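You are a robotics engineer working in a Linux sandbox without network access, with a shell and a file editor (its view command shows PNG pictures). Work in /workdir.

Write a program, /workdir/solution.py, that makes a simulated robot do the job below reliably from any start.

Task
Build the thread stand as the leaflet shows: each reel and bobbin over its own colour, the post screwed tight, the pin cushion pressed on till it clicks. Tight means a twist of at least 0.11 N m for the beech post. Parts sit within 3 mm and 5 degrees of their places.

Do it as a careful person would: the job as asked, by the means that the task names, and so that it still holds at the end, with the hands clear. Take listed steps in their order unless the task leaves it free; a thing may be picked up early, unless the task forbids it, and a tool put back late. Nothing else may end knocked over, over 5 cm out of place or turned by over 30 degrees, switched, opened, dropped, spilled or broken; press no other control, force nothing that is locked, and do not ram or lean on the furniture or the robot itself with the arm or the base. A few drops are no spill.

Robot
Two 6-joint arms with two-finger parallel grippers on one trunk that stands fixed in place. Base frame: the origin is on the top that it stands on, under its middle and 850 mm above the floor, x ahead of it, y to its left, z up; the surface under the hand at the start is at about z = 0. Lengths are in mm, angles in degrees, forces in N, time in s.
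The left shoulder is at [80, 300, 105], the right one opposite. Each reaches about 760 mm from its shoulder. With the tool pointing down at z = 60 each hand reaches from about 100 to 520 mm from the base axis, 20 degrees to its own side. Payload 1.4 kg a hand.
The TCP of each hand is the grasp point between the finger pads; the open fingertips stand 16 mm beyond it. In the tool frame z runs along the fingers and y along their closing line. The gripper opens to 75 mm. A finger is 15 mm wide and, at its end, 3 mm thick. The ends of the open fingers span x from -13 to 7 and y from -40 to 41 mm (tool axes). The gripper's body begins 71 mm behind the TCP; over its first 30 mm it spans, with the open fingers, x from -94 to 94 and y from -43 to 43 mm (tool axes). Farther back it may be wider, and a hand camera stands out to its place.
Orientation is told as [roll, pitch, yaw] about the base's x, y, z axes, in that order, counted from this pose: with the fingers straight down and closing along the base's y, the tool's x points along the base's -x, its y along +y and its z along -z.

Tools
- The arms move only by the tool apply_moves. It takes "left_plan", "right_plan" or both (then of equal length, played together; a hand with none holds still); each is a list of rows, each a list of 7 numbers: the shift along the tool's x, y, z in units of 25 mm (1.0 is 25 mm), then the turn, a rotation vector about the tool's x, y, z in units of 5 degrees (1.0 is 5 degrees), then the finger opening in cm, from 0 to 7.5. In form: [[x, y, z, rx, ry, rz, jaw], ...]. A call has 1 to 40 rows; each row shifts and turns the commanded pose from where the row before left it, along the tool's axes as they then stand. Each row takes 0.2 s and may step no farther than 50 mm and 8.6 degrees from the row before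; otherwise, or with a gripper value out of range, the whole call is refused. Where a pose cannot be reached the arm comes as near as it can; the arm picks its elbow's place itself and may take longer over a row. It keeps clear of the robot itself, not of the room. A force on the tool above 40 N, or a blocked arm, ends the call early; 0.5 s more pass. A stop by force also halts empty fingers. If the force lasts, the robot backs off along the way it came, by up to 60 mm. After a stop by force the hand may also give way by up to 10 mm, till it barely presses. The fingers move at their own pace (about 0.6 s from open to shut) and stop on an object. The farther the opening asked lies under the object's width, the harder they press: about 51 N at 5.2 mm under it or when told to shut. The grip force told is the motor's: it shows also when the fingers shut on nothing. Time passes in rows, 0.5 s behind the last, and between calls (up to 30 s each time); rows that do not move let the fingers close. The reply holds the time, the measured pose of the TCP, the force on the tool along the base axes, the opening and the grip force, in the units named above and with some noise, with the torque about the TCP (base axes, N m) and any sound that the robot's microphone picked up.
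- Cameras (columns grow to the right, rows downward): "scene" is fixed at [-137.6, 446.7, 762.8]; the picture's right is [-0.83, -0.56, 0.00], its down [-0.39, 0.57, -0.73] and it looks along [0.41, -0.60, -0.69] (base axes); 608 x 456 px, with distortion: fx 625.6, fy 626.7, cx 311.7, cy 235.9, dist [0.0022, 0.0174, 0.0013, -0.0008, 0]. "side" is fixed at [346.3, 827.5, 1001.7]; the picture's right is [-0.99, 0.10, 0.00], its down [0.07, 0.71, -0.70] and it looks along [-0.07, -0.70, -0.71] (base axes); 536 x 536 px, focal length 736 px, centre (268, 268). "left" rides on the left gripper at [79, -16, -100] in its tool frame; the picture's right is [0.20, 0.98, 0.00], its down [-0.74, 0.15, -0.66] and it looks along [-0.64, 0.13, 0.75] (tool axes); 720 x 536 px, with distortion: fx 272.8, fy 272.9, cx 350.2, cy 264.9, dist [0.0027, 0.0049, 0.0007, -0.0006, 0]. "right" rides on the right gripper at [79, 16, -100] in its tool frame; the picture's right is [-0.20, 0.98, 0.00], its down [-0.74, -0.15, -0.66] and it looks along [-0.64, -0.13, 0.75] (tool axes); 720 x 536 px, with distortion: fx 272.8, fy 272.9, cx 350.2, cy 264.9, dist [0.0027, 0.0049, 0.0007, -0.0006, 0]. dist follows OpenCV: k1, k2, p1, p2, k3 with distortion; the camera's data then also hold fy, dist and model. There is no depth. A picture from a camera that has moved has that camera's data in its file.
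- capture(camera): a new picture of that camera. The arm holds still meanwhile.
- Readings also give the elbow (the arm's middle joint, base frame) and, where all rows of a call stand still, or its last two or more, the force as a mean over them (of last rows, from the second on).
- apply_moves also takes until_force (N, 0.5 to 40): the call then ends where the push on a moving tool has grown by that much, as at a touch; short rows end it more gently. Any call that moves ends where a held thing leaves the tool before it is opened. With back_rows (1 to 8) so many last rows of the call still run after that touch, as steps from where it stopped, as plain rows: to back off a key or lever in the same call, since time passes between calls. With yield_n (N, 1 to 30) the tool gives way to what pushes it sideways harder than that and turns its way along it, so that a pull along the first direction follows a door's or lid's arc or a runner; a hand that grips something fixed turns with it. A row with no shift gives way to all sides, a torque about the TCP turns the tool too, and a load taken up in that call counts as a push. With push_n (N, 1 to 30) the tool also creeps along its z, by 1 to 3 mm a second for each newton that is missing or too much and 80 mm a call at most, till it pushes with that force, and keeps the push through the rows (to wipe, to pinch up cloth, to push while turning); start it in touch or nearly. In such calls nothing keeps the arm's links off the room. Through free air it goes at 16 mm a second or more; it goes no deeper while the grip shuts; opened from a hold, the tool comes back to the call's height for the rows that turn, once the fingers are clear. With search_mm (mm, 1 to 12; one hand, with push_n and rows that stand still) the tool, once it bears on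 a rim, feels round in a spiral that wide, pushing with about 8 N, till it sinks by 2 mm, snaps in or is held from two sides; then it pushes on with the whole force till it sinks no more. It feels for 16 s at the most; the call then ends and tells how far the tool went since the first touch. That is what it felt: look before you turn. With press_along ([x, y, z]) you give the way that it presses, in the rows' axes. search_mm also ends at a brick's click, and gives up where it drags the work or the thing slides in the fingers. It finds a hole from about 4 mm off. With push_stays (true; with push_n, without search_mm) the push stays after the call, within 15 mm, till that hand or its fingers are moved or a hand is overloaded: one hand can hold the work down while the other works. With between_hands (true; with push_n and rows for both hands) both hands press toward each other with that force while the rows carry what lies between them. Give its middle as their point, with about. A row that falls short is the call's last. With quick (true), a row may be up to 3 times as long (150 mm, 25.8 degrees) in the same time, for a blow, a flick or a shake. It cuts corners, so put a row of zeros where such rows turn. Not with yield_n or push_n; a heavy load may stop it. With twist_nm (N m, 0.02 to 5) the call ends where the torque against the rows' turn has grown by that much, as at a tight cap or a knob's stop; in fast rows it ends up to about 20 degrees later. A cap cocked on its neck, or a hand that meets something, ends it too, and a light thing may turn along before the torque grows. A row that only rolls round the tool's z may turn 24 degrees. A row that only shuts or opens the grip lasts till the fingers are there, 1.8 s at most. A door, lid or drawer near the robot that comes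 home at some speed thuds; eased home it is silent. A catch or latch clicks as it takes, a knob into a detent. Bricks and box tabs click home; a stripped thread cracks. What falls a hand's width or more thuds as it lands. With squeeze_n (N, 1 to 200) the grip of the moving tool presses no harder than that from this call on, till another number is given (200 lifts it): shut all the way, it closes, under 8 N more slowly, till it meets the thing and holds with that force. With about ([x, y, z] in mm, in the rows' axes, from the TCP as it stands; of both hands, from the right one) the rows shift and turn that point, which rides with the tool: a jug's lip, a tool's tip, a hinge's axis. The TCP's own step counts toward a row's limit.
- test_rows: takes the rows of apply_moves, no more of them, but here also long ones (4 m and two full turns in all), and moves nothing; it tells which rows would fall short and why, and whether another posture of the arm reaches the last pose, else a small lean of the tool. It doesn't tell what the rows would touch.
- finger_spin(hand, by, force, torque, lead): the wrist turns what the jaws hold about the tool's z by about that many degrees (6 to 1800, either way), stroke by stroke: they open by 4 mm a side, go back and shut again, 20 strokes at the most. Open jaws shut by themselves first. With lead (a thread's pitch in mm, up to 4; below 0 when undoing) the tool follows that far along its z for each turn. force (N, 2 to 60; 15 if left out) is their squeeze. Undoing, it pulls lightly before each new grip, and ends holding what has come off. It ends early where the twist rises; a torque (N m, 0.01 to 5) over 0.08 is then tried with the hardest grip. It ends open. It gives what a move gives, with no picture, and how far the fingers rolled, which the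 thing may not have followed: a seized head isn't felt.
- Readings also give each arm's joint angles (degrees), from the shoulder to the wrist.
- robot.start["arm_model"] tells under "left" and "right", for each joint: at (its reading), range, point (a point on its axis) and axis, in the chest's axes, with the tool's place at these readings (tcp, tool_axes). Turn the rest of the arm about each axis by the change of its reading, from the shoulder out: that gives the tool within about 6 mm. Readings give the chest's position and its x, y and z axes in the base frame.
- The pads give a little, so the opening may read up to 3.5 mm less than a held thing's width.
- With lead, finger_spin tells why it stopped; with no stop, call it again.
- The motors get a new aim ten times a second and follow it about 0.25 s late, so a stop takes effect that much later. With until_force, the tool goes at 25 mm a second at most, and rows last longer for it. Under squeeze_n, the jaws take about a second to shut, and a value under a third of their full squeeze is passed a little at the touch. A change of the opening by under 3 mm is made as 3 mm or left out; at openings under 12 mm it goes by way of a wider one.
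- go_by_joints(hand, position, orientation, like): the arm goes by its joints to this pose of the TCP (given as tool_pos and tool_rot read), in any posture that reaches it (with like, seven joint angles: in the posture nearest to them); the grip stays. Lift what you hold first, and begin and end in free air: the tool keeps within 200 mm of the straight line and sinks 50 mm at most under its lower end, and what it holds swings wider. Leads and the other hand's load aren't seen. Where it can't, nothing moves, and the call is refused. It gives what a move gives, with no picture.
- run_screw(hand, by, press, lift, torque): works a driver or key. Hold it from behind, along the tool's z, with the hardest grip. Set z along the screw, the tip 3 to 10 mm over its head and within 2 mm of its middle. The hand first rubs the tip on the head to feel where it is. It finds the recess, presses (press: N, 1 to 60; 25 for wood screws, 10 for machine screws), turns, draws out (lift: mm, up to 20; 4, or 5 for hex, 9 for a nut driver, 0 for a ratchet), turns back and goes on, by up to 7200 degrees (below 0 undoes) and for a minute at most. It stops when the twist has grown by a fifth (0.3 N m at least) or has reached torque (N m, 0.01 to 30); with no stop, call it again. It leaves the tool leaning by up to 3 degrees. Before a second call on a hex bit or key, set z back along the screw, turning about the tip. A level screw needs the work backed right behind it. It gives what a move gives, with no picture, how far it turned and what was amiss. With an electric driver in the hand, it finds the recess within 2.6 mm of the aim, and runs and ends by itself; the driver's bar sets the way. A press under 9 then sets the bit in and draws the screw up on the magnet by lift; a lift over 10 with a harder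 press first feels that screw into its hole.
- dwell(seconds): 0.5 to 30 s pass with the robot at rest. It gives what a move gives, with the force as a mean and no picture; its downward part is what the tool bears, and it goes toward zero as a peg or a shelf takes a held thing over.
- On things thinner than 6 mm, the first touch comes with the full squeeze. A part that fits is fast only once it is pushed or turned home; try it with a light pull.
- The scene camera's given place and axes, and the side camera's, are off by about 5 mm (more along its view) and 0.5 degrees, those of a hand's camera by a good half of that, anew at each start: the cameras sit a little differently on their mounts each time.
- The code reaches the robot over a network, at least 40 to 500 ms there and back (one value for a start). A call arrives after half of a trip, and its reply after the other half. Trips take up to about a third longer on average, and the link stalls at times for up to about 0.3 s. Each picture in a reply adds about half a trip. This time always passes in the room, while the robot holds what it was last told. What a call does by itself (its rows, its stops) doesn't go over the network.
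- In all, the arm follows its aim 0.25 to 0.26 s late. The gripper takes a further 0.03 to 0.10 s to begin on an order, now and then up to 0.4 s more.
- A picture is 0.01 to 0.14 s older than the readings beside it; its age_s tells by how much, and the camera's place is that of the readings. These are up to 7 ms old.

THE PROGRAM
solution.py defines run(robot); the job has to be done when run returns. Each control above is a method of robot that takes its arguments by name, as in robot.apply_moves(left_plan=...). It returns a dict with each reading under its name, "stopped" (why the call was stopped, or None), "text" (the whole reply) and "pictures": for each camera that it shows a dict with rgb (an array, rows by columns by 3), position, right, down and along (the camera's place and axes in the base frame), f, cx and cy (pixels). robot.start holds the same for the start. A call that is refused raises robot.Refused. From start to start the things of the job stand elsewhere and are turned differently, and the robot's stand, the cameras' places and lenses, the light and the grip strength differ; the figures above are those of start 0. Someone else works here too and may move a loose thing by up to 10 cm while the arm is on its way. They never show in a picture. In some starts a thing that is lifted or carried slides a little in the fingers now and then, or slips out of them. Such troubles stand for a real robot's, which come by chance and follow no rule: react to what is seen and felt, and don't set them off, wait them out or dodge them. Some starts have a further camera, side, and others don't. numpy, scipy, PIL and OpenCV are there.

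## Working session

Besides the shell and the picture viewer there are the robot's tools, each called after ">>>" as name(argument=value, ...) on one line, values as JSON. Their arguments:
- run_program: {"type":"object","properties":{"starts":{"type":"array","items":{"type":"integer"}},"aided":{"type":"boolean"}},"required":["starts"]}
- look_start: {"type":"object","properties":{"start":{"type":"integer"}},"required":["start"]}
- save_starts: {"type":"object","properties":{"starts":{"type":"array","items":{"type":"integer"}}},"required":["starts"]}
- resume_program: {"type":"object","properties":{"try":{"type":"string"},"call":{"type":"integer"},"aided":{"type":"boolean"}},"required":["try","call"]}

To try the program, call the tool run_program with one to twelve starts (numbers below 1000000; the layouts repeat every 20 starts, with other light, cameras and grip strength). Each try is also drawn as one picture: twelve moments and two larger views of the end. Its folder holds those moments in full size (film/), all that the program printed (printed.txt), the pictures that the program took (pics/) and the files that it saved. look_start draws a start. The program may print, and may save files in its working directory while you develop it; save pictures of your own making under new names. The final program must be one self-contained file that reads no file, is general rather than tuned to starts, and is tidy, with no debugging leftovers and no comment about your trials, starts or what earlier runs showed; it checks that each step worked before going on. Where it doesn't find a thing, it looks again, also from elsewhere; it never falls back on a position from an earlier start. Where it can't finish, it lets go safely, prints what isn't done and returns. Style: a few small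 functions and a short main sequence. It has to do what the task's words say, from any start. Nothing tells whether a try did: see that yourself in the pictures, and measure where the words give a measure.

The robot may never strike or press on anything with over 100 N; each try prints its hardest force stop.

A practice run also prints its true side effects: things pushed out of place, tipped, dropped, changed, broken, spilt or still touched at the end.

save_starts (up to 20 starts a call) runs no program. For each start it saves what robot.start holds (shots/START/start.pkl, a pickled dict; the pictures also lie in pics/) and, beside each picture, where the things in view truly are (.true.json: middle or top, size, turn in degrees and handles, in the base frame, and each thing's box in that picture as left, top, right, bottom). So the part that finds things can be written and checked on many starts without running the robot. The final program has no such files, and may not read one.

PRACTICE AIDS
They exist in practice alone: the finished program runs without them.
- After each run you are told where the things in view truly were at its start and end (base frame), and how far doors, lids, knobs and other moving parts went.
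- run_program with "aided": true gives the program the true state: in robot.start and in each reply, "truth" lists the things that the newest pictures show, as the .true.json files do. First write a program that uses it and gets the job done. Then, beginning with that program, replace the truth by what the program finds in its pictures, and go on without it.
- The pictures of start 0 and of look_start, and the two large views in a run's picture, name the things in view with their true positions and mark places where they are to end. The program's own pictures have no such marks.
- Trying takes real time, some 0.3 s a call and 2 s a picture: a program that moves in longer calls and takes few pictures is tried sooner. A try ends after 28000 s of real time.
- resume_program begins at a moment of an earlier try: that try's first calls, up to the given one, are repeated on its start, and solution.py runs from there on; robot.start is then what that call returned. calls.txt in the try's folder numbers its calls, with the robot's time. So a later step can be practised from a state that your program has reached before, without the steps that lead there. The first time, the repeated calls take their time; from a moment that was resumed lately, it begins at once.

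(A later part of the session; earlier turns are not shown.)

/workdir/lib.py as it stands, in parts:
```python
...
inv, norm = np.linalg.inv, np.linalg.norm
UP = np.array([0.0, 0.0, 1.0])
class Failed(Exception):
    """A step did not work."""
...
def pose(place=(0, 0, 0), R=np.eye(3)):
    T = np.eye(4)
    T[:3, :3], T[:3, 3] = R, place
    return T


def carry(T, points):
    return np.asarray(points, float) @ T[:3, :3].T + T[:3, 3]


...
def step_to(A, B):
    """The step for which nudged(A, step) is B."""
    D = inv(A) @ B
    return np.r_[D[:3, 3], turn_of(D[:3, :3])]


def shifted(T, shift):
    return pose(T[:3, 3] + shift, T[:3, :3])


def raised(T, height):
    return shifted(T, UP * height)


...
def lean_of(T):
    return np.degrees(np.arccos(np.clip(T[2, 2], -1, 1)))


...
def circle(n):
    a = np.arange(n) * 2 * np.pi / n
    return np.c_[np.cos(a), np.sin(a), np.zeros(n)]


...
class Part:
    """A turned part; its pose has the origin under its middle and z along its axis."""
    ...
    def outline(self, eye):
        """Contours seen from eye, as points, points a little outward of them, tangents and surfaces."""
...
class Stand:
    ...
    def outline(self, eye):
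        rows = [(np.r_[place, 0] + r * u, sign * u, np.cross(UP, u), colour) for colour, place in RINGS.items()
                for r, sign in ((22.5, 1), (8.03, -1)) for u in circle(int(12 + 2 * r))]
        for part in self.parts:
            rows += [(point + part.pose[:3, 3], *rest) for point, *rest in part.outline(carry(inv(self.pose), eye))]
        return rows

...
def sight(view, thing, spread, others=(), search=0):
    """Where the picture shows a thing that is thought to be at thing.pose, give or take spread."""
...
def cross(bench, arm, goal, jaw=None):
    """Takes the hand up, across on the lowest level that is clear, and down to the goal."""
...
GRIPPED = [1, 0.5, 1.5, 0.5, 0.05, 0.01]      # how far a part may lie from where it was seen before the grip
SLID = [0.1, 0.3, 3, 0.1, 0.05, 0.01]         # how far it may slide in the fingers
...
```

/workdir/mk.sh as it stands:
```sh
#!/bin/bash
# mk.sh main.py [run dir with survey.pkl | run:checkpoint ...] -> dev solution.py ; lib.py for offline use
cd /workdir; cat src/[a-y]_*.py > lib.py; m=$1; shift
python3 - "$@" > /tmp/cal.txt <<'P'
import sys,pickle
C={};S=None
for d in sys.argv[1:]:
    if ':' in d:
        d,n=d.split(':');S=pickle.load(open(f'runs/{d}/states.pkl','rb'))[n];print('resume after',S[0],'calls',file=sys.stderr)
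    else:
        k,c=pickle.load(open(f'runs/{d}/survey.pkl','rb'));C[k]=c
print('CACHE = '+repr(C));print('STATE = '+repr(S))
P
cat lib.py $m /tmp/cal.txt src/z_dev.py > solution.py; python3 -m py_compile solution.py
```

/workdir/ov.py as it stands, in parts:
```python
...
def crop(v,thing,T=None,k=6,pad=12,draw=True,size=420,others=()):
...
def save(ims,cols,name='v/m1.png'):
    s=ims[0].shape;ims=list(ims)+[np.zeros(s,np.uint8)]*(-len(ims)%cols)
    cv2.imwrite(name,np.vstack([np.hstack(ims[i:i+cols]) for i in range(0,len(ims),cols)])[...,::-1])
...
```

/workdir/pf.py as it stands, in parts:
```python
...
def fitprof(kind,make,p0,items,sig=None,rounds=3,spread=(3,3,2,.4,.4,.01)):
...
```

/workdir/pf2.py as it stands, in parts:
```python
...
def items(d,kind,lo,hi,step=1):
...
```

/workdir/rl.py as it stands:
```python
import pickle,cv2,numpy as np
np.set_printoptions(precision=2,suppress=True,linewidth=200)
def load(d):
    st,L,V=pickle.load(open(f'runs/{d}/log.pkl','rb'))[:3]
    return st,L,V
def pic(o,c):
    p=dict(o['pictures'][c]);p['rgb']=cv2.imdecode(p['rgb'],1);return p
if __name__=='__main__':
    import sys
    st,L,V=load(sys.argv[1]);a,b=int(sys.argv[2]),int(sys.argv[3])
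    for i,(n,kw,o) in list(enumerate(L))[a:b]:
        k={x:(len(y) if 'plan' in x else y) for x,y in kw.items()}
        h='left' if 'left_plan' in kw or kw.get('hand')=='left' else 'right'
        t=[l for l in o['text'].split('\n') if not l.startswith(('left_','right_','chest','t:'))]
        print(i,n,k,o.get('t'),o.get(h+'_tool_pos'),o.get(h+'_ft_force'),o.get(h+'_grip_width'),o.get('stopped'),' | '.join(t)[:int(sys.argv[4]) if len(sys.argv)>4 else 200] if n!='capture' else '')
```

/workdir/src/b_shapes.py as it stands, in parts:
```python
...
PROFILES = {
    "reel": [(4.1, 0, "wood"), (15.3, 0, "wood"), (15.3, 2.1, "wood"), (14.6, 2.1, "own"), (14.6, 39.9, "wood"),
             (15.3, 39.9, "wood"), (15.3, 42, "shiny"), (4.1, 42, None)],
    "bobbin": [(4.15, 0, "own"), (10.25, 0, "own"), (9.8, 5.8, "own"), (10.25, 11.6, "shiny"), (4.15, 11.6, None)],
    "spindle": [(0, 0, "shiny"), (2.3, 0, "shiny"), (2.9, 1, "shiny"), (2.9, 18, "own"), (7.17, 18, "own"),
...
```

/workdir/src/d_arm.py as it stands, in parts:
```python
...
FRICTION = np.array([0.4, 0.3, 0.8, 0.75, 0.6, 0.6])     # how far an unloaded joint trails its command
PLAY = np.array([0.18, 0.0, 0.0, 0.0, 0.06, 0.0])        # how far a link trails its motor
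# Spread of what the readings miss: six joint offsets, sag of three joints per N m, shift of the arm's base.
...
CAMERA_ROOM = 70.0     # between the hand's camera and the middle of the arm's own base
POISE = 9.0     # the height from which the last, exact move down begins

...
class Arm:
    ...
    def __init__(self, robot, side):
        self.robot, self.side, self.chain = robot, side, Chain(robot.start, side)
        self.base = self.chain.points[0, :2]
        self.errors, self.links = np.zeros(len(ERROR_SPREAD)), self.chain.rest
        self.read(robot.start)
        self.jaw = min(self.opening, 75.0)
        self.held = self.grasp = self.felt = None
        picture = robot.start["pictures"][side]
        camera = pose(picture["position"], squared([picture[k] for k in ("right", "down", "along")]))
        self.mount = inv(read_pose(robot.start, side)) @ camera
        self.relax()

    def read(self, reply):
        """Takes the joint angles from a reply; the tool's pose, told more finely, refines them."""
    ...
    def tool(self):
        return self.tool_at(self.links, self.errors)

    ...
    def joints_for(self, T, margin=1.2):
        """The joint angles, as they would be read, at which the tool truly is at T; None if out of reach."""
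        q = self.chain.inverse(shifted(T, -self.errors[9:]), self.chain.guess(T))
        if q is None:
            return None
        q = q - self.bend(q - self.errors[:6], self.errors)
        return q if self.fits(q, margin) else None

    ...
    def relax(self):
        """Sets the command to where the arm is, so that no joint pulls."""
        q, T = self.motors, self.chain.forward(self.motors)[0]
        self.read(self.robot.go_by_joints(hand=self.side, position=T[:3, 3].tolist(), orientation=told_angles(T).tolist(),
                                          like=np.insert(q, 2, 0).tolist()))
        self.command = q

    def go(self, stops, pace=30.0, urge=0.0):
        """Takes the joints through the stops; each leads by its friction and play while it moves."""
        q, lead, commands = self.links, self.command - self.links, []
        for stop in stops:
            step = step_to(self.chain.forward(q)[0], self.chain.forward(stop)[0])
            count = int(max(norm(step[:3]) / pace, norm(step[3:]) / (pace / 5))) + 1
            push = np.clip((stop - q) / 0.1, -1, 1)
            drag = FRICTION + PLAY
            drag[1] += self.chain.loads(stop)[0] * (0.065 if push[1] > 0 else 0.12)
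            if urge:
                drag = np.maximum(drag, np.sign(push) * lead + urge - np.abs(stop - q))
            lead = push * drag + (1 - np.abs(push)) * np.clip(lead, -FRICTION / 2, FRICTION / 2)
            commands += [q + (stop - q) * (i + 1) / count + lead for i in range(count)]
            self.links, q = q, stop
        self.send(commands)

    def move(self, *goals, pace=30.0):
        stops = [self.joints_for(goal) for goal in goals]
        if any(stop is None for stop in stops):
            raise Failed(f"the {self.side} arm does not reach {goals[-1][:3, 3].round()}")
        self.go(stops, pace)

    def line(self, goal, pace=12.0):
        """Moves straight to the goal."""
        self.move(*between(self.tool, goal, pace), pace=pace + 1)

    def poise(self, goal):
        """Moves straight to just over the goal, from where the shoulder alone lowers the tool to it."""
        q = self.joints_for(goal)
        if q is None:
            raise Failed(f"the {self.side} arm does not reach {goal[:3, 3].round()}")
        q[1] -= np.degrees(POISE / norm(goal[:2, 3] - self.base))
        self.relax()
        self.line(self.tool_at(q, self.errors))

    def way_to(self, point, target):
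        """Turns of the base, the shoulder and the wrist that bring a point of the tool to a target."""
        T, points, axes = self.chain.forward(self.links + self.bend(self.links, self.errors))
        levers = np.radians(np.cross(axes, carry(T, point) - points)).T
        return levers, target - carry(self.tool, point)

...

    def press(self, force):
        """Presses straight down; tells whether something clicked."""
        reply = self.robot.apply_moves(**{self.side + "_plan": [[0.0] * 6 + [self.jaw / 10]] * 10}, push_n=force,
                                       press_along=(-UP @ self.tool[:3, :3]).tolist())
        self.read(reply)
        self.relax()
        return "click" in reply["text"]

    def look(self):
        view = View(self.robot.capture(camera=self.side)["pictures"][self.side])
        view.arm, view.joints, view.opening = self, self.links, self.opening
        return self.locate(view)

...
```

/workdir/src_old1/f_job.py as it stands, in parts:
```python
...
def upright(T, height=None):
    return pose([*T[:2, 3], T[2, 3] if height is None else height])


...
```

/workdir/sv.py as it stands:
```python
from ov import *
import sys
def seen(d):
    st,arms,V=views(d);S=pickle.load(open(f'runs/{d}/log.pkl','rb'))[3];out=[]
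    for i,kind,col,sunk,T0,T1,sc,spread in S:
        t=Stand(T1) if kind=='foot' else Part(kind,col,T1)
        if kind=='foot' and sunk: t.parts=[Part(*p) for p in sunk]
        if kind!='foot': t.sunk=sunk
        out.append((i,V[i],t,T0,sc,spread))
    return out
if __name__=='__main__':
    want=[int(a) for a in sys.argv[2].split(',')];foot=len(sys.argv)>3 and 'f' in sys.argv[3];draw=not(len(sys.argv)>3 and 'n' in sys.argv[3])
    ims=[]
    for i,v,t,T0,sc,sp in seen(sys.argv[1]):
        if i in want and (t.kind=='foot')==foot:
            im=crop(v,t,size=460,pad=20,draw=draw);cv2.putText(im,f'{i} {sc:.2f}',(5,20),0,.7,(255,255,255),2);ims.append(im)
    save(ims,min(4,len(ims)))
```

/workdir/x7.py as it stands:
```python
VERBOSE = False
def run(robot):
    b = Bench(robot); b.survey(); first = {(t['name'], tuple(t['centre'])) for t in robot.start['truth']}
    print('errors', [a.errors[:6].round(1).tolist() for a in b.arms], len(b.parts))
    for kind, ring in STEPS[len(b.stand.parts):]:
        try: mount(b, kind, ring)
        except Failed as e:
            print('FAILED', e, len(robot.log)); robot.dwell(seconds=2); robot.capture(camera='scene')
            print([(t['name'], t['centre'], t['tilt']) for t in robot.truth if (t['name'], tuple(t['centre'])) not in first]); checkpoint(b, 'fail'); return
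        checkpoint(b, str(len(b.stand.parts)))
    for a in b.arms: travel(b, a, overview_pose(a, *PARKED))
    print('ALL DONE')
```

>>> resume_program(try="024_start21", call=125, aided=true)

```text
start 21: the program ran to its end; ended at 184 s after 20 calls; force stops 0; side effects: none; picture: runs/026_start21/film.png
truly, at the start (base frame, mm): stone stand foot middle [304.0, -59.0, 21.0], turned -94.0 degrees; brass spindle middle [345.0, 232.0, 53.0], turned -90.0 degrees; red cotton reel middle [330.0, -302.0, 25.0], turned -89.0 degrees; red machine bobbin middle [259.0, -252.0, 10.0], turned -89.0 degrees; brass spindle middle [345.0, 187.0, 53.0], turned -90.0 degrees; blue cotton reel middle [328.0, -200.0, 25.0], turned -89.0 degrees; blue machine bobbin middle [261.0, -354.0, 10.0], turned -89.0 degrees; brass spindle middle [345.0, 143.0, 53.0], turned -90.0 degrees; yellow cotton reel middle [331.0, -353.0, 25.0], turned -89.0 degrees; yellow machine bobbin middle [258.0, -201.0, 10.0], turned -89.0 degrees; brass spindle middle [345.0, 97.0, 53.0], turned -90.0 degrees; green cotton reel middle [329.0, -251.0, 25.0], turned -89.0 degrees; green machine bobbin middle [260.0, -303.0, 10.0], turned -89.0 degrees; beech post middle [268.0, 210.0, 58.0], turned -90.0 degrees; purple pin cushion middle [268.0, 125.0, 22.0], turned -90.0 degrees; reel tray middle [295.0, -277.0, 6.0], turned -89.0 degrees
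truly, at the end (base frame, mm): stone stand foot middle [304.0, -59.0, 21.0], turned -94.0 degrees; brass spindle middle [345.0, 232.0, 53.0], turned -90.0 degrees; red cotton reel middle [330.0, -302.0, 25.0], turned -89.0 degrees; red machine bobbin middle [259.0, -252.0, 10.0], turned -89.0 degrees; brass spindle middle [345.0, 187.0, 53.0], turned -90.0 degrees; blue cotton reel middle [328.0, -200.0, 25.0], turned -89.0 degrees; blue machine bobbin middle [261.0, -354.0, 10.0], turned -89.0 degrees; brass spindle middle [252.0, -103.0, 54.0], turned -127.0 degrees; yellow cotton reel middle [331.0, -353.0, 25.0], turned -89.0 degrees; yellow machine bobbin middle [259.0, -201.0, 10.0], turned -89.0 degrees; brass spindle middle [348.0, -111.0, 54.0], turned -95.0 degrees; green cotton reel middle [348.0, -111.0, 57.0], turned -124.0 degrees; green machine bobbin middle [348.0, -111.0, 84.0], turned -42.0 degrees; beech post middle [268.0, 210.0, 58.0], turned -90.0 degrees; purple pin cushion middle [268.0, 125.0, 22.0], turned -90.0 degrees; reel tray middle [295.0, -277.0, 6.0], turned -89.0 degrees
    [-0.77 -0.15 -1.55] [-2.5, -2.0, 1.4] [35.09 12.01 92.27 60.23 91.39 -4.43] held ([348.0, -111.0, 101.0], 0) spindle ([348.0, -111.0, 54.0], 0)
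3 tau [-0.    0.96  0.8   0.04  0.01 -0.  ] defl [0.01 1.19 0.55 0.12 0.04 0.03]
    [-0.8  -0.21 -1.65] [-1.2, -1.0, 3.3] [35.08 12.01 92.29 60.22 91.38 -4.47] held ([349.0, -110.0, 101.0], 0) spindle ([348.0, -111.0, 54.0], 0)
6 tau [-0.    1.92  1.59  0.08  0.01 -0.  ] defl [0.17 1.92 1.   0.25 0.18 0.06]
    [-1.24 -0.38 -1.92] [0.7, 0.0, 6.4] [34.92 11.97 92.41 60.2  91.27 -4.51] held ([348.0, -110.0, 101.0], 0) spindle ([348.0, -111.0, 54.0], 0)
9 tau [-0.    2.88  2.38  0.12  0.02 -0.  ] defl [0.13 2.46 1.59 0.34 0.2  0.03]
    [-1.28 -0.4  -2.7 ] [-1.5, -0.8, 8.8] [34.97 12.12 92.4  60.22 91.3  -4.48] held ([348.0, -111.0, 100.0], 0) spindle ([348.0, -111.0, 54.0], 0)
12 tau [-0.    3.84  3.17  0.15  0.02 -0.01] defl [0.12 3.07 1.75 0.74 0.22 0.02]
    [-1.61 -0.71 -4.88] [-0.4, -0.1, 10.7] [34.97 12.19 92.79 59.9  91.31 -4.48] held ([348.0, -111.0, 98.0], 0) spindle ([348.0, -111.0, 54.0], 0)
15 tau [-0.    4.79  3.95  0.17  0.03 -0.01] defl [0.1  3.13 1.77 1.2  0.28 0.  ]
    [ -2.32  -1.38 -10.73] [0.5, 0.4, 10.0] [34.99 12.81 93.34 59.52 91.28 -4.47] held ([348.0, -111.0, 92.0], 1) spindle ([348.0, -111.0, 54.0], 0)
18 tau [-0.    5.74  4.67  0.14  0.03 -0.01] defl [ 0.02  3.15  1.91  1.53  0.33 -0.08]
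    [ -2.44  -1.44 -16.03] [0.8, 1.2, 10.1] [35.07 13.47 93.71 59.1  91.26 -4.4 ] held ([348.0, -111.0, 87.0], 2) spindle ([348.0, -111.0, 54.0], 1)
21 tau [-0.    6.69  5.39  0.11  0.04 -0.01] defl [ 0.07  3.34  2.37  1.57  0.41 -0.02]
    [ -2.32  -1.31 -18.97] [0.7, 1.1, 13.2] [35.02 13.96 93.76 58.96 91.22 -4.47] held ([348.0, -111.0, 84.0], 1) spindle ([348.0, -111.0, 53.0], 0)
([348.0, -111.0, 84.0], -42.0, 1, 78.0)
```

```bash
cd /workdir
python3 - <<'E'
from sv import *
for d in ('023_start0','023_start21','023_start30'):
  S=seen(d);foot={i:t for i,v,t,*_ in S if t.kind=='foot'}
  for i,v,t,T0,sc,sp in S:
    if t.name=='green reel' and i in foot:
        r=[x for x in v.truth if 'green cotton' in x['name']][0];s=min([x for x in v.truth if 'brass' in x['name']],key=lambda x:norm(np.array(x['centre'])-r['centre']))
        f=foot[i].pose
        print(d,i,'true reel-spindle',np.array(r['centre'])-s['centre']-[0,0,65.5],r['tilt'],s['tilt'],'est',carry(t.pose,UP*21)-carry(f,[48,-48,70.4+21]))
E
```

```text
023_start0 315 true reel-spindle [-4.  -1.  16.5] 1 0 est [-1.82  2.65 16.82]
023_start0 320 true reel-spindle [-2.  -4.   5.5] 0 0 est [-0.23 -0.69  5.38]
023_start0 322 true reel-spindle [-1.  -3.  -0.5] 0 2 est [ 2.76  1.51 -0.27]
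023_start0 326 true reel-spindle [-3.  -4.   6.5] 0 0 est [-0.31 -0.61  6.58]
023_start0 328 true reel-spindle [-1.  -3.  -0.5] 1 3 est [ 2.74  1.58 -0.46]
023_start0 335 true reel-spindle [-3.  -4.   6.5] 0 0 est [ 0.36 -0.09  6.49]
023_start0 337 true reel-spindle [ 0.  -2.  -0.5] 1 3 est [ 3.78  2.49 -0.37]
023_start0 341 true reel-spindle [-3.  -4.   5.5] 1 0 est [-0.34 -0.44  5.41]
023_start0 347 true reel-spindle [-2.  -3.   5.5] 0 0 est [1.21 0.57 5.76]
023_start0 349 true reel-spindle [ 1.  -1.  -0.5] 1 4 est [ 5.33  3.67 -0.51]
023_start0 354 true reel-spindle [-3.  -2.   6.5] 1 0 est [-0.28  1.53  6.21]
023_start0 357 true reel-spindle [-3.  -3.   6.5] 1 0 est [0.32 0.76 6.17]
023_start0 359 true reel-spindle [ 0.  -1.  -0.5] 2 3 est [ 3.53  3.12 -0.52]
023_start0 366 true reel-spindle [-2.  -2.   5.5] 2 0 est [0.77 1.14 5.16]
023_start0 368 true reel-spindle [ 1.  -1.  -0.5] 2 3 est [ 4.37  3.85 -0.45]
023_start0 372 true reel-spindle [-3.  -3.   5.5] 2 0 est [0.27 0.91 5.79]
023_start0 374 true reel-spindle [ 0.  -1.  -0.5] 3 3 est [ 3.52  3.36 -0.44]
023_start0 380 true reel-spindle [-3.  -3.   6.5] 3 0 est [-0.49  0.37  6.41]
023_start0 383 true reel-spindle [-2.  -4.   6.5] 2 0 est [ 0.86 -0.52  6.29]
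023_start0 385 true reel-spindle [ 0.  -3.   0.5] 3 3 est [ 4.24  1.88 -0.47]
023_start0 389 true reel-spindle [-1.  -4.   5.5] 3 0 est [ 1.51 -0.17  5.42]
023_start0 391 true reel-spindle [ 1.  -2.  -0.5] 3 3 est [ 4.84  2.2  -0.63]
023_start21 283 true reel-spindle [-2.  -1.  20.5] 1 0 est [-0.56  0.55 20.28]
023_start21 288 true reel-spindle [-1.  -2.   6.5] 1 0 est [ 0.89 -0.14  6.49]
023_start21 294 true reel-spindle [-3.  -1.   6.5] 1 0 est [-1.59 -0.11  6.18]
023_start21 297 true reel-spindle [-1.  -2.   6.5] 1 0 est [-0.11 -0.9   6.25]
023_start21 299 true reel-spindle [ 0.  -2.  -0.5] 1 1 est [ 1.95  0.55 -0.77]
023_start21 304 true reel-spindle [-2.  -3.   6.5] 1 0 est [-1.06 -0.23  6.2 ]
023_start21 308 true reel-spindle [-1.  -2.   6.5] 1 0 est [-0.11  0.37  6.4 ]
023_start21 310 true reel-spindle [ 0.   0.  -0.5] 1 2 est [ 2.7   2.39 -0.84]
023_start21 314 true reel-spindle [-2.  -1.   5.5] 1 0 est [0.81 1.12 5.45]
023_start21 316 true reel-spindle [  0.    0.  -10.5] 2 1 est [  1.01   1.44 -10.72]
023_start21 322 true reel-spindle [ -1.    0.  -62.5] 0 0 est [ -1.08   0.23 -61.73]
023_start30 330 true reel-spindle [-3.  -2.  19.5] 1 0 est [-1.76 -0.13 19.45]
023_start30 335 true reel-spindle [-2.  -2.   7.5] 1 0 est [-0.51  0.22  6.86]
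023_start30 337 true reel-spindle [-2.  -1.  -0.5] 1 1 est [ 0.6   0.87 -0.76]
023_start30 340 true reel-spindle [-1.  -1.   6.5] 1 0 est [0.34 0.75 6.49]
023_start30 342 true reel-spindle [ 0.   0.  -9.5] 3 1 est [ 0.89  1.05 -9.94]
023_start30 348 true reel-spindle [  0.    0.  -62.5] 0 0 est [  0.57   1.03 -61.51]
```

```bash
cd /workdir; cat > t12.py <<'E'
from sv import *
d=sys.argv[1];want=[int(a) for a in sys.argv[2].split(',')];S=seen(d);ims=[]
for k in want:
    im=None
    for i,v,t,T0,sc,sp in S:
        if i==k:
            if im is None: im=cv2.resize(v.rgb,None,fx=2.5,fy=2.5,interpolation=cv2.INTER_CUBIC).clip(0,255).astype(np.uint8)
            for p in v.outline(t,[x[2] for x in S if x[0]==k and x[2] is not t]).pixels: cv2.circle(im,tuple(((p+.5)*2.5-.5).round().astype(int).tolist()),1,(0,255,255),-1)
            print(i,t.name,round(sc,2))
    ims.append(np.ascontiguousarray(im[::-1,::-1][300:,450:1400]))
save(ims,2)
E
python3 t12.py 023_start0 307,320
```

```text
Traceback (most recent call last):
  File "/workdir/t12.py", line 10, in <module>
    ims.append(np.ascontiguousarray(im[::-1,::-1][300:,450:1400]))
                                    ~~^^^^^^^^^^^
TypeError: 'NoneType' object is not subscriptable
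```

```bash
cd /workdir; python3 - <<'E'
from sv import *
for i,v,t,T0,sc,sp in seen('023_start0'):
    if 295<i<323: print(i,t.name,round(sc,2),t.pose[:3,3],step_to(T0,t.pose)[:5],round(lean_of(t.pose),1),[x['centre'] for x in v.truth if x['name'] in('green cotton reel','stone stand foot')])
E
python3 t12.py 023_start0 312,320
```

```text
299 foot 0.84 [276.04 -48.57  27.94] [ 0.19  0.87  1.17 -0.07 -0.29] 0.1 [[298.0, -52.0, 21.0], [335.0, -249.0, 25.0]]
299 brass spindle 0.69 [226.59  -2.62   9.78] [ 0.39 -0.16  0.4  -0.61 -0.71] 0.9 [[298.0, -52.0, 21.0], [335.0, -249.0, 25.0]]
303 green reel 0.63 [ 313.7  -246.12    5.05] [-0.59  2.47  1.05  0.43 -0.51] 0.7 [[298.0, -52.0, 21.0], [335.0, -249.0, 25.0]]
306 green reel 0.54 [ 313.64 -245.58    5.11] [-0.11  0.53  0.06  0.06 -0.2 ] 0.9 [[298.0, -52.0, 21.0], [335.0, -249.0, 25.0]]
312 green reel 0.55 [ 311.4  -245.44   29.07] [ 0.  0.  0.  0. -0.] 0.6 [[298.0, -52.0, 21.0], [332.0, -251.0, 48.0]]
315 green reel 0.4 [324.6  -94.01 114.42] [0. 0. 0. 0. 0.] 0.3 [[298.0, -52.0, 21.0], [343.0, -99.0, 136.0]]
315 foot 0.81 [276.58 -50.26  27.35] [ 0.47 -1.71 -0.59  0.16 -0.01] 0.1 [[298.0, -52.0, 21.0], [343.0, -99.0, 136.0]]
320 green reel 0.41 [325.61 -97.12 102.97] [ 0.  0.  0. -0. -0.] 0.8 [[298.0, -52.0, 21.0], [345.0, -102.0, 125.0]]
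320 foot 0.82 [275.49 -50.55  27.36] [-1.09 -0.25  0.01  0.03  0.  ] 0.1 [[298.0, -52.0, 21.0], [345.0, -102.0, 125.0]]
322 green reel 0.41 [327.9  -94.96  95.95] [0. 0. 0. 0. 0.] 0.3 [[298.0, -52.0, 21.0], [348.0, -100.0, 119.0]]
322 foot 0.78 [274.86 -50.37  26.14] [-0.62  0.19 -1.22  0.08  0.1 ] 0.3 [[298.0, -52.0, 21.0], [348.0, -100.0, 119.0]]
312 green reel 0.55
320 green reel 0.41
320 foot 0.82
```

View /workdir/v/m1.png

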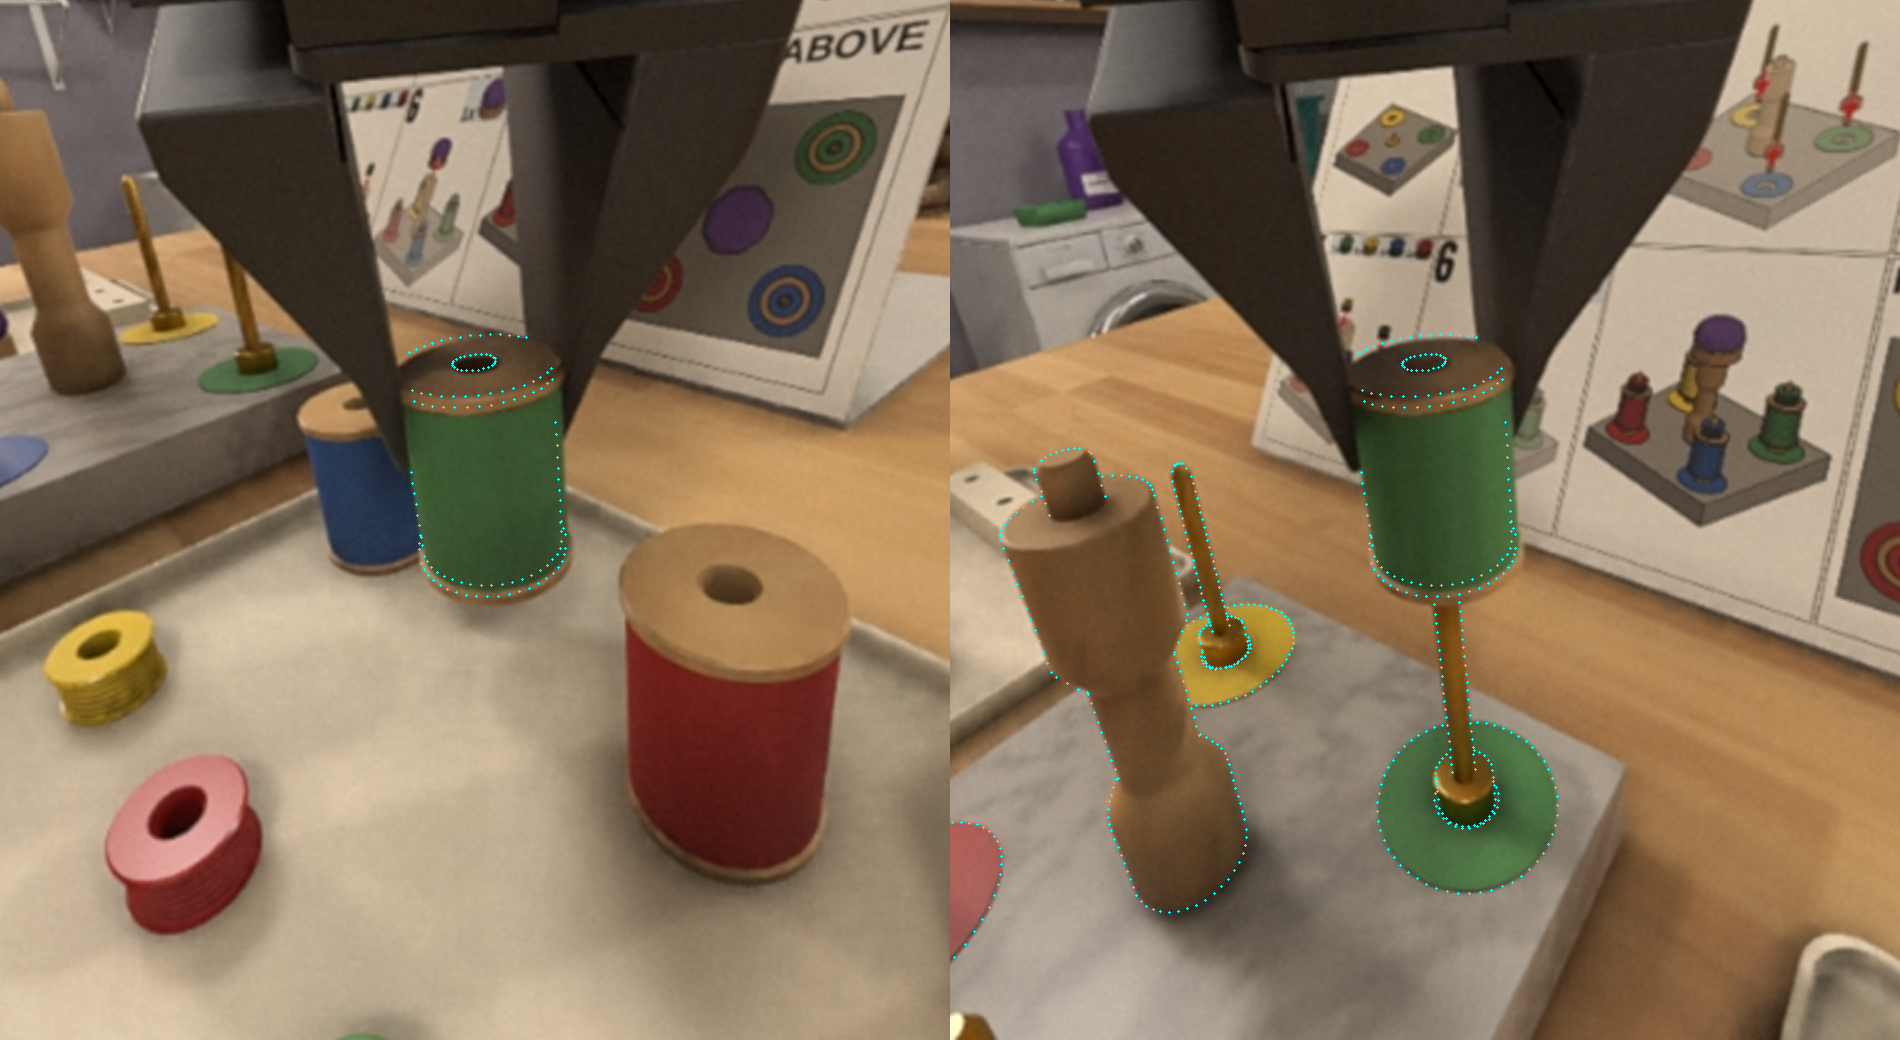

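```bash
cd /workdir; ./mk.sh x7.py; cat > t13.py <<'E'
from sv import *
import lib
def rel_truth(v,t,foot):
    # true centre of held part in the frame of the (estimated) foot, by the true foot centre/yaw refined by mounted spindles
    f=[x for x in v.truth if 'foot' in x['name']]
    if not f: return None
    f=f[0];off=np.array(f['centre'][:2])-foot.pose[:2,3]
    want=carry(t.pose,UP*t.height/2)+np.r_[off,0]
    c=[x for x in v.truth if (t.kind in x['name'] and 'tray' not in x['name'])]
    if not c: return None
    x=min(c,key=lambda x:norm(x['centre']-want))
    return np.array(x['centre'])-np.r_[f['centre'][:2],27.6]
def samples(d):
    S=seen(d);foot={i:t for i,v,t,*_ in S if t.kind=='foot'};last=None
    for i,v,t,T0,sc,sp in S:
        if sp==GRIPPED: n=0;g0=inv(v.gripper.pose)@T0;v0=v
        if t.kind!='foot' and sp==SLID and i in foot:
            n+=1
            if n<=2: yield i,v,t,foot[i],g0,sc
if __name__=='__main__':
  R={}
  for d in sys.argv[1:]:
    for i,v,t,foot,g0,sc in samples(d):
        tru=rel_truth(v,t,foot)
        if tru is None: continue
        tip=lambda T:carry(T,UP*t.height/2)-foot.pose[:3,3]
        ray=carry(t.pose,UP*t.height/2)-v.pose[:3,3];ray/=norm(ray);side=np.cross(ray,UP);side/=norm(side);B=np.array([ray,side,np.cross(side,ray)])
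        # rotate the estimate into the true world by the foot's tilt/yaw is neglected
        e_run=B@(tip(t.pose)-tru);T0=v.gripper.pose@g0;e_pre=B@(tip(T0)-tru);t.pose=T0
        for k in range(2):
            s=sight(v,t,[4,.6,4,.5,.5,.01],[foot],6 if k==0 else 0);t.pose=s.pose if s.count else t.pose
        e=B@(tip(t.pose)-tru);R.setdefault(t.kind,[]).append(np.r_[e_pre,e_run,e])
        print(d[4:],i,t.name.ljust(14),'pre',e_pre.round(1),'run',e_run.round(1),round(sc,2),'wide',e.round(1),round(s.score,2),round(np.degrees(np.arccos(-ray[2]))))
  for k,r in R.items(): print(k,len(r),np.mean(r,0),np.std(r,0))
E
python3 t13.py 023_start0 023_start21 023_start30 024_start21 024_start30 | grep -v 'spindle  *pre'
```

```text
start0 69 wood post      pre [ 0.8 -0.7  1.6] run [ 0.3 -1.   1. ] 0.86 wide [ 0.2 -1.   0.9] 0.91 45
start0 78 wood post      pre [ 1.2 -0.1  1.1] run [ 0.6 -0.4  0.4] 0.87 wide [ 0.5 -0.4  0.3] 0.9 45
start0 315 green reel     pre [ 4.1 -0.4  2. ] run [ 4.1 -0.4  2. ] 0.4 wide [2.6 0.2 0.9] 0.57 60
start0 320 green reel     pre [ 4.2 -0.5  1.4] run [ 4.2 -0.5  1.4] 0.41 wide [2.6 0.3 0.3] 0.6 61
start21 70 wood post      pre [-0.5  0.2 -0.1] run [-0.5  0.1 -0.1] 0.86 wide [-0.9  0.1 -0.2] 0.86 45
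start21 88 wood post      pre [ 0.5 -0.1  0.4] run [ 0.5 -0.1  0.3] 0.83 wide [ 0.2 -0.1  0.3] 0.83 46
start21 283 green reel     pre [2.8 0.1 0.6] run [2.8 0.1 0.6] 0.43 wide [2.1 0.8 0.1] 0.56 53
start21 288 green reel     pre [3.4 0.3 1. ] run [3.4 0.3 1. ] 0.46 wide [2.6 0.9 0.4] 0.56 55
start21 337 yellow reel    pre [0.2 0.8 0. ] run [ 1.7  0.9 -0.4] 0.67 wide [ 0.8  0.9 -0.5] 0.69 45
start21 342 yellow reel    pre [-0.1  0.1 -0. ] run [ 1.3  0.3 -0.5] 0.67 wide [ 0.7  0.3 -0.5] 0.71 46
start21 365 blue reel      pre [-0.   1.1 -0.2] run [-0.4  1.2  0.3] 0.71 wide [-0.   1.2  0.4] 0.71 52
start21 370 blue reel      pre [ 0.  -0.1 -0.2] run [-0.3  0.   0.4] 0.68 wide [-0.1  0.1  0.4] 0.68 55
start21 393 red reel       pre [0.4 1.1 0.8] run [0.3 1.2 1. ] 0.69 wide [1.  1.2 1.1] 0.73 59
start21 398 red reel       pre [0.7 0.7 1.2] run [0.6 0.8 1.4] 0.68 wide [1.5 0.8 1.6] 0.72 60
start21 421 green bobbin   pre [-1.3  1.  -0.4] run [-1.3  1.  -0.4] 0.58 wide [ 1.4  0.7 -0.1] 0.64 47
start21 426 green bobbin   pre [-1.6  0.7 -0.6] run [-1.6  0.7 -0.6] 0.62 wide [ 1.   0.4 -0.3] 0.62 48
start30 65 wood post      pre [ 2.6 -0.1 -0. ] run [ 2.6 -0.1 -0. ] 0.49 wide [0.4 0.6 0. ] 0.71 54
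start30 72 wood post      pre [ 3.  -0.2 -0.4] run [ 3.  -0.2 -0.4] 0.47 wide [ 0.5  0.3 -0.5] 0.71 55
start30 330 green reel     pre [ 2.5 -0.3  1.3] run [ 2.5 -0.3  1.3] 0.4 wide [1.  0.4 0.2] 0.59 49
start30 335 green reel     pre [ 3.3 -0.4  1. ] run [ 3.3 -0.4  1. ] 0.42 wide [ 1.5  0.3 -0.2] 0.61 51
start30 363 yellow reel    pre [0.8 0.4 0.7] run [1.2 0.5 1.3] 0.75 wide [1.7 0.6 1.3] 0.74 45
start30 368 yellow reel    pre [0.1 0.2 0.4] run [0.5 0.3 1. ] 0.77 wide [0.8 0.4 0.9] 0.76 46
start30 391 blue reel      pre [-0.1 -0.1  0.4] run [ 0.5 -0.1  0.6] 0.46 wide [ 2.4 -0.   0.8] 0.59 55
start30 396 blue reel      pre [-1.  -0.1 -0.1] run [-0.4 -0.1  0.2] 0.54 wide [ 1.2 -0.1  0.3] 0.64 57
start30 422 red reel       pre [1.7 0.  0.5] run [2.  0.2 0.7] 0.7 wide [3.8 0.3 0.9] 0.8 67
start30 430 red reel       pre [0.7 0.6 1.2] run [1.  0.8 1.3] 0.67 wide [2.9 0.9 1.6] 0.78 68
start21 86 green reel     pre [ 0.3  0.9 -0.2] run [0.1 0.9 0.2] 0.53 wide [1.8 0.9 0.2] 0.55 44
start21 91 green reel     pre [-0.3  0.9 -0.4] run [-0.4  0.8 -0. ] 0.53 wide [ 1.   0.9 -0. ] 0.56 46
start21 114 green bobbin   pre [-1.5  1.2  0.2] run [-1.1  1.   0.2] 0.54 wide [1.1 1.  0.1] 0.6 48
start21 121 green bobbin   pre [-1.8  0.4  0.8] run [-1.3  0.3  0.8] 0.53 wide [0.8 0.3 0.7] 0.61 49
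start21 151 blue bobbin    pre [-0.8  0.6 -0.3] run [-0.7  0.5  0.4] 0.67 wide [-0.4  0.5  0.3] 0.68 47
start21 155 blue bobbin    pre [-1.5  0.8 -0.3] run [-1.4  0.6  0.4] 0.74 wide [-1.4  0.6  0.4] 0.73 50
post 6 [ 1.27 -0.17  0.42  1.08 -0.3   0.2   0.16 -0.09  0.15] [1.19 0.26 0.71 1.27 0.37 0.45 0.51 0.51 0.46]
spindle 32 [-0.86 -0.23  0.47 -0.75 -0.09  0.14  0.12 -0.08  0.03] [0.9  0.63 0.7  0.87 0.61 0.56 0.81 0.61 0.53]
reel 20 [1.18 0.27 0.57 1.39 0.34 0.73 1.6  0.57 0.5 ] [1.56 0.51 0.64 1.49 0.52 0.63 1.   0.38 0.6 ]
bobbin 6 [-1.41  0.79 -0.09 -1.23  0.67  0.12  0.42  0.6   0.19] [0.3  0.24 0.46 0.28 0.26 0.47 1.02 0.24 0.31]
```

```bash
cd /workdir; cat > pf4.py <<'E'
from pf import *
from t13 import *
it=[]
for d in ('023_start0','023_start21','023_start30','024_start21'):
    for i,v,t,foot,g0,sc in samples(d):
        if t.kind!='reel': continue
        tru=rel_truth(v,t,foot);t.pose=v.gripper.pose@g0
        for k in range(2): t.pose=sight(v,t,[4,.6,4,.5,.5,.01],[foot],6 if k==0 else 0).pose
        ray=carry(t.pose,UP*21)-v.pose[:3,3];ray/=norm(ray)
        e=ray@(carry(t.pose,UP*21)-foot.pose[:3,3]-tru)
        it.append((v,t.colour,shifted(t.pose,-ray*e)))
print(len(it))
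p,P=fitprof('reel',lambda R,r,t,t2,b,H:[(b,0,'wood'),(R,0,'wood'),(R,t,'wood'),(r,t,'own'),(r,H-t2,'wood'),(R,H-t2,'wood'),(R,H,'shiny'),(b,H,None)],[15.3,14.6,2.1,2.1,4.1,42],it,[.5,1,1,1,1,1],4,(.15,.3,.15,.5,.5,.01))
save([crop(it[i][0],Part('reel',it[i][1],P[i]),size=470,pad=4) for i in (0,2,4,6,10,12,14,16)],4)
E
python3 pf4.py
```

```text
20
reel [15.38 14.66  2.69  2.26  4.12 41.62] sd [0.03 0.01 0.05 0.04 0.03 0.05] res 0.23059361569095338 scores [0.59 0.6  0.57 0.57 0.67 0.69 0.76 0.73 0.74 0.7  0.6  0.61 0.73 0.73 0.59 0.65 0.72 0.76 0.56 0.55]
  mean step [ 0.02 -0.01  0.01 -0.17  0.31 -0.  ]
```

View /workdir/v/m1.png

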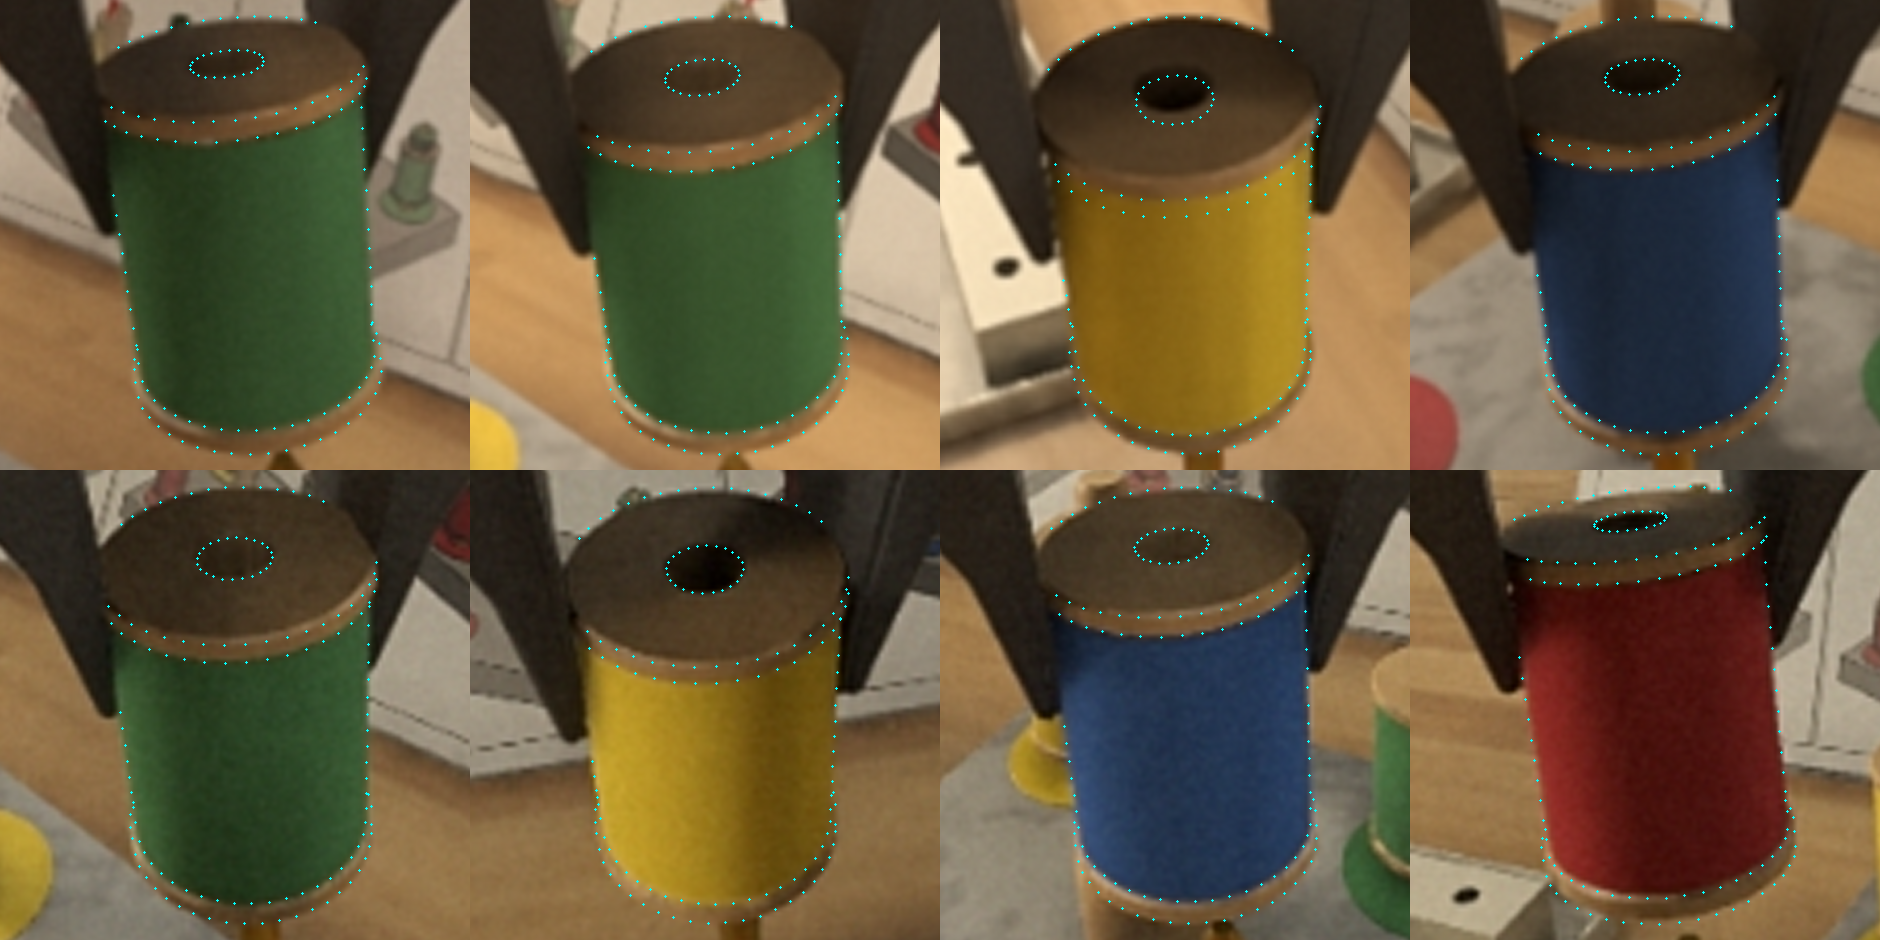

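```bash
cd /workdir; cp -r src src_old3; python3 - <<'E'
def sub(f,a,b):
    s=open(f).read();assert a in s,(f,a);open(f,'w').write(s.replace(a,b))
def cut(f,a,b,new):
    s=open(f).read();i=s.index(a);j=s.index(b,i) if b else len(s);open(f,'w').write(s[:i]+new+s[j:])
cut('src/b_shapes.py','    "reel": [','    "bobbin"','''    "reel": [(4.1, 0, "wood"), (15.3, 0, "wood"), (15.3, 2.6, "wood"), (14.65, 2.6, "own"), (14.65, 39.4, "wood"),
             (15.3, 39.4, "wood"), (15.3, 41.7, "shiny"), (4.1, 41.7, None)],
''')
f='src/d_arm.py'
sub(f,"PLAY = np","STIFFNESS = np.radians([80, 80, 80, 10, 10, 10])         # N m for a degree that a joint gives way\nPLAY = np")
sub(f,"def go(self, stops, pace=30.0, urge=0.0):","def go(self, stops, pace=30.0, urge=0.0, load=0.0):")
sub(f,"(i + 1) / count + lead for i","(i + 1) / count + lead + load for i")
cut(f,"    def move(self, *goals","    def line(",'''    def reach(self, T):
        q = self.joints_for(T)
        if q is None:
            raise Failed(f"the {self.side} arm does not reach {T[:3, 3].round()}")
        return q

    def move(self, *goals, pace=30.0):
        self.go([self.reach(goal) for goal in goals], pace)

''')
sub(f,'''        q = self.joints_for(goal)
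        if q is None:
            raise Failed(f"the {self.side} arm does not reach {goal[:3, 3].round()}")
        q[1] -=''','''        q = self.reach(goal)
        q[1] -=''')
cut(f,"    def press(self, force):","    def look(self)",'''    def press(self, goal):
        """Pushes the held part straight down to a goal, harder wherever it sticks; tells whether it clicked.

        Each joint is commanded past its place by as much as the force bends it, so that the push stays upright.
        """
        force, clicked = FORCE_STEP, False
        while force <= MOST_FORCE and not clicked:
            height = self.tool[2, 3]
            bend = np.degrees(self.way_to(self.tip, UP)[0][2]) / -1000 / STIFFNESS
            self.go([self.reach(raised(goal, max(height - goal[2, 3], 0) - 4))], load=force * bend)
            clicked = "click" in self.reply["text"]
            if self.tool[2, 3] > height - 0.8:
                force += FORCE_STEP
        self.relax()
        return clicked

''')
sub(f,"POISE = 9.0 ","FORCE_STEP, MOST_FORCE = 4.0, 28.0\nPOISE = 9.0 ")
sub(f,"self.held = self.grasp = self.felt = None","self.held = self.grasp = self.felt = self.plan = None")
E
sed -n 1,12p src/f_job.py; grep -n "click" -r runs/0*/printed.txt | head -3; python3 rl.py 024_start30 60 67 300
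```

```text
# ---------------------------------------------------------------- planning

# Where each kind is gripped: height on the part, its width there, and how far beyond the TCP that lies.
HOLDS = {"post": (74, 26.6, 0), "spindle": (62, 5.6, 0), "reel": (38, 30.6, 0), "bobbin": (9, 20.4, 10),
         "cushion": (20, 46.4, 0)}
# How high over the foot each kind sits, and how far it slides from where it begins to go on.
SEATS = {"post": (1.3, 12.1), "spindle": (-18.6, PIN_LENGTH), "reel": (8.0, 62.4), "bobbin": (50.0, 20.4),
         "cushion": (97.2, 11.4)}
ROOM = 8.0      # between each open finger and the part
WAY_ROOM = 16.0
60 apply_moves {'right_plan': 5} 72.9 [251.4, -162.5, 68.0] [-2.1, -2.1, 5.8] 4.8 None right joints allow a turn about the tool's z of: [130.0, -120.0]
61 apply_moves {'right_plan': 2} 74.0 [251.0, -162.9, 65.0] [-0.3, -0.2, 0.3] 21.6 None right joints allow a turn about the tool's z of: [130.0, -120.0]
62 apply_moves {'right_plan': 4} 75.4 [250.7, -163.6, 94.9] [0.5, -0.8, -0.8] 21.6 None right joints allow a turn about the tool's z of: [130.0, -120.0]
63 capture {'camera': 'right'} None None None None None 
64 apply_moves {'right_plan': 4} 78.3 [249.9, -163.7, 134.2] [-1.0, -0.4, -1.7] 21.6 None right joints allow a turn about the tool's z of: [130.0, -120.0]
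65 apply_moves {'right_plan': 33} 85.5 [332.7, -296.8, 92.8] [-0.7, -0.1, 1.8] 46.6 None right joints allow a turn about the tool's z of: [50.0, -200.0]
66 capture {'camera': 'right'} None None None None None 
```

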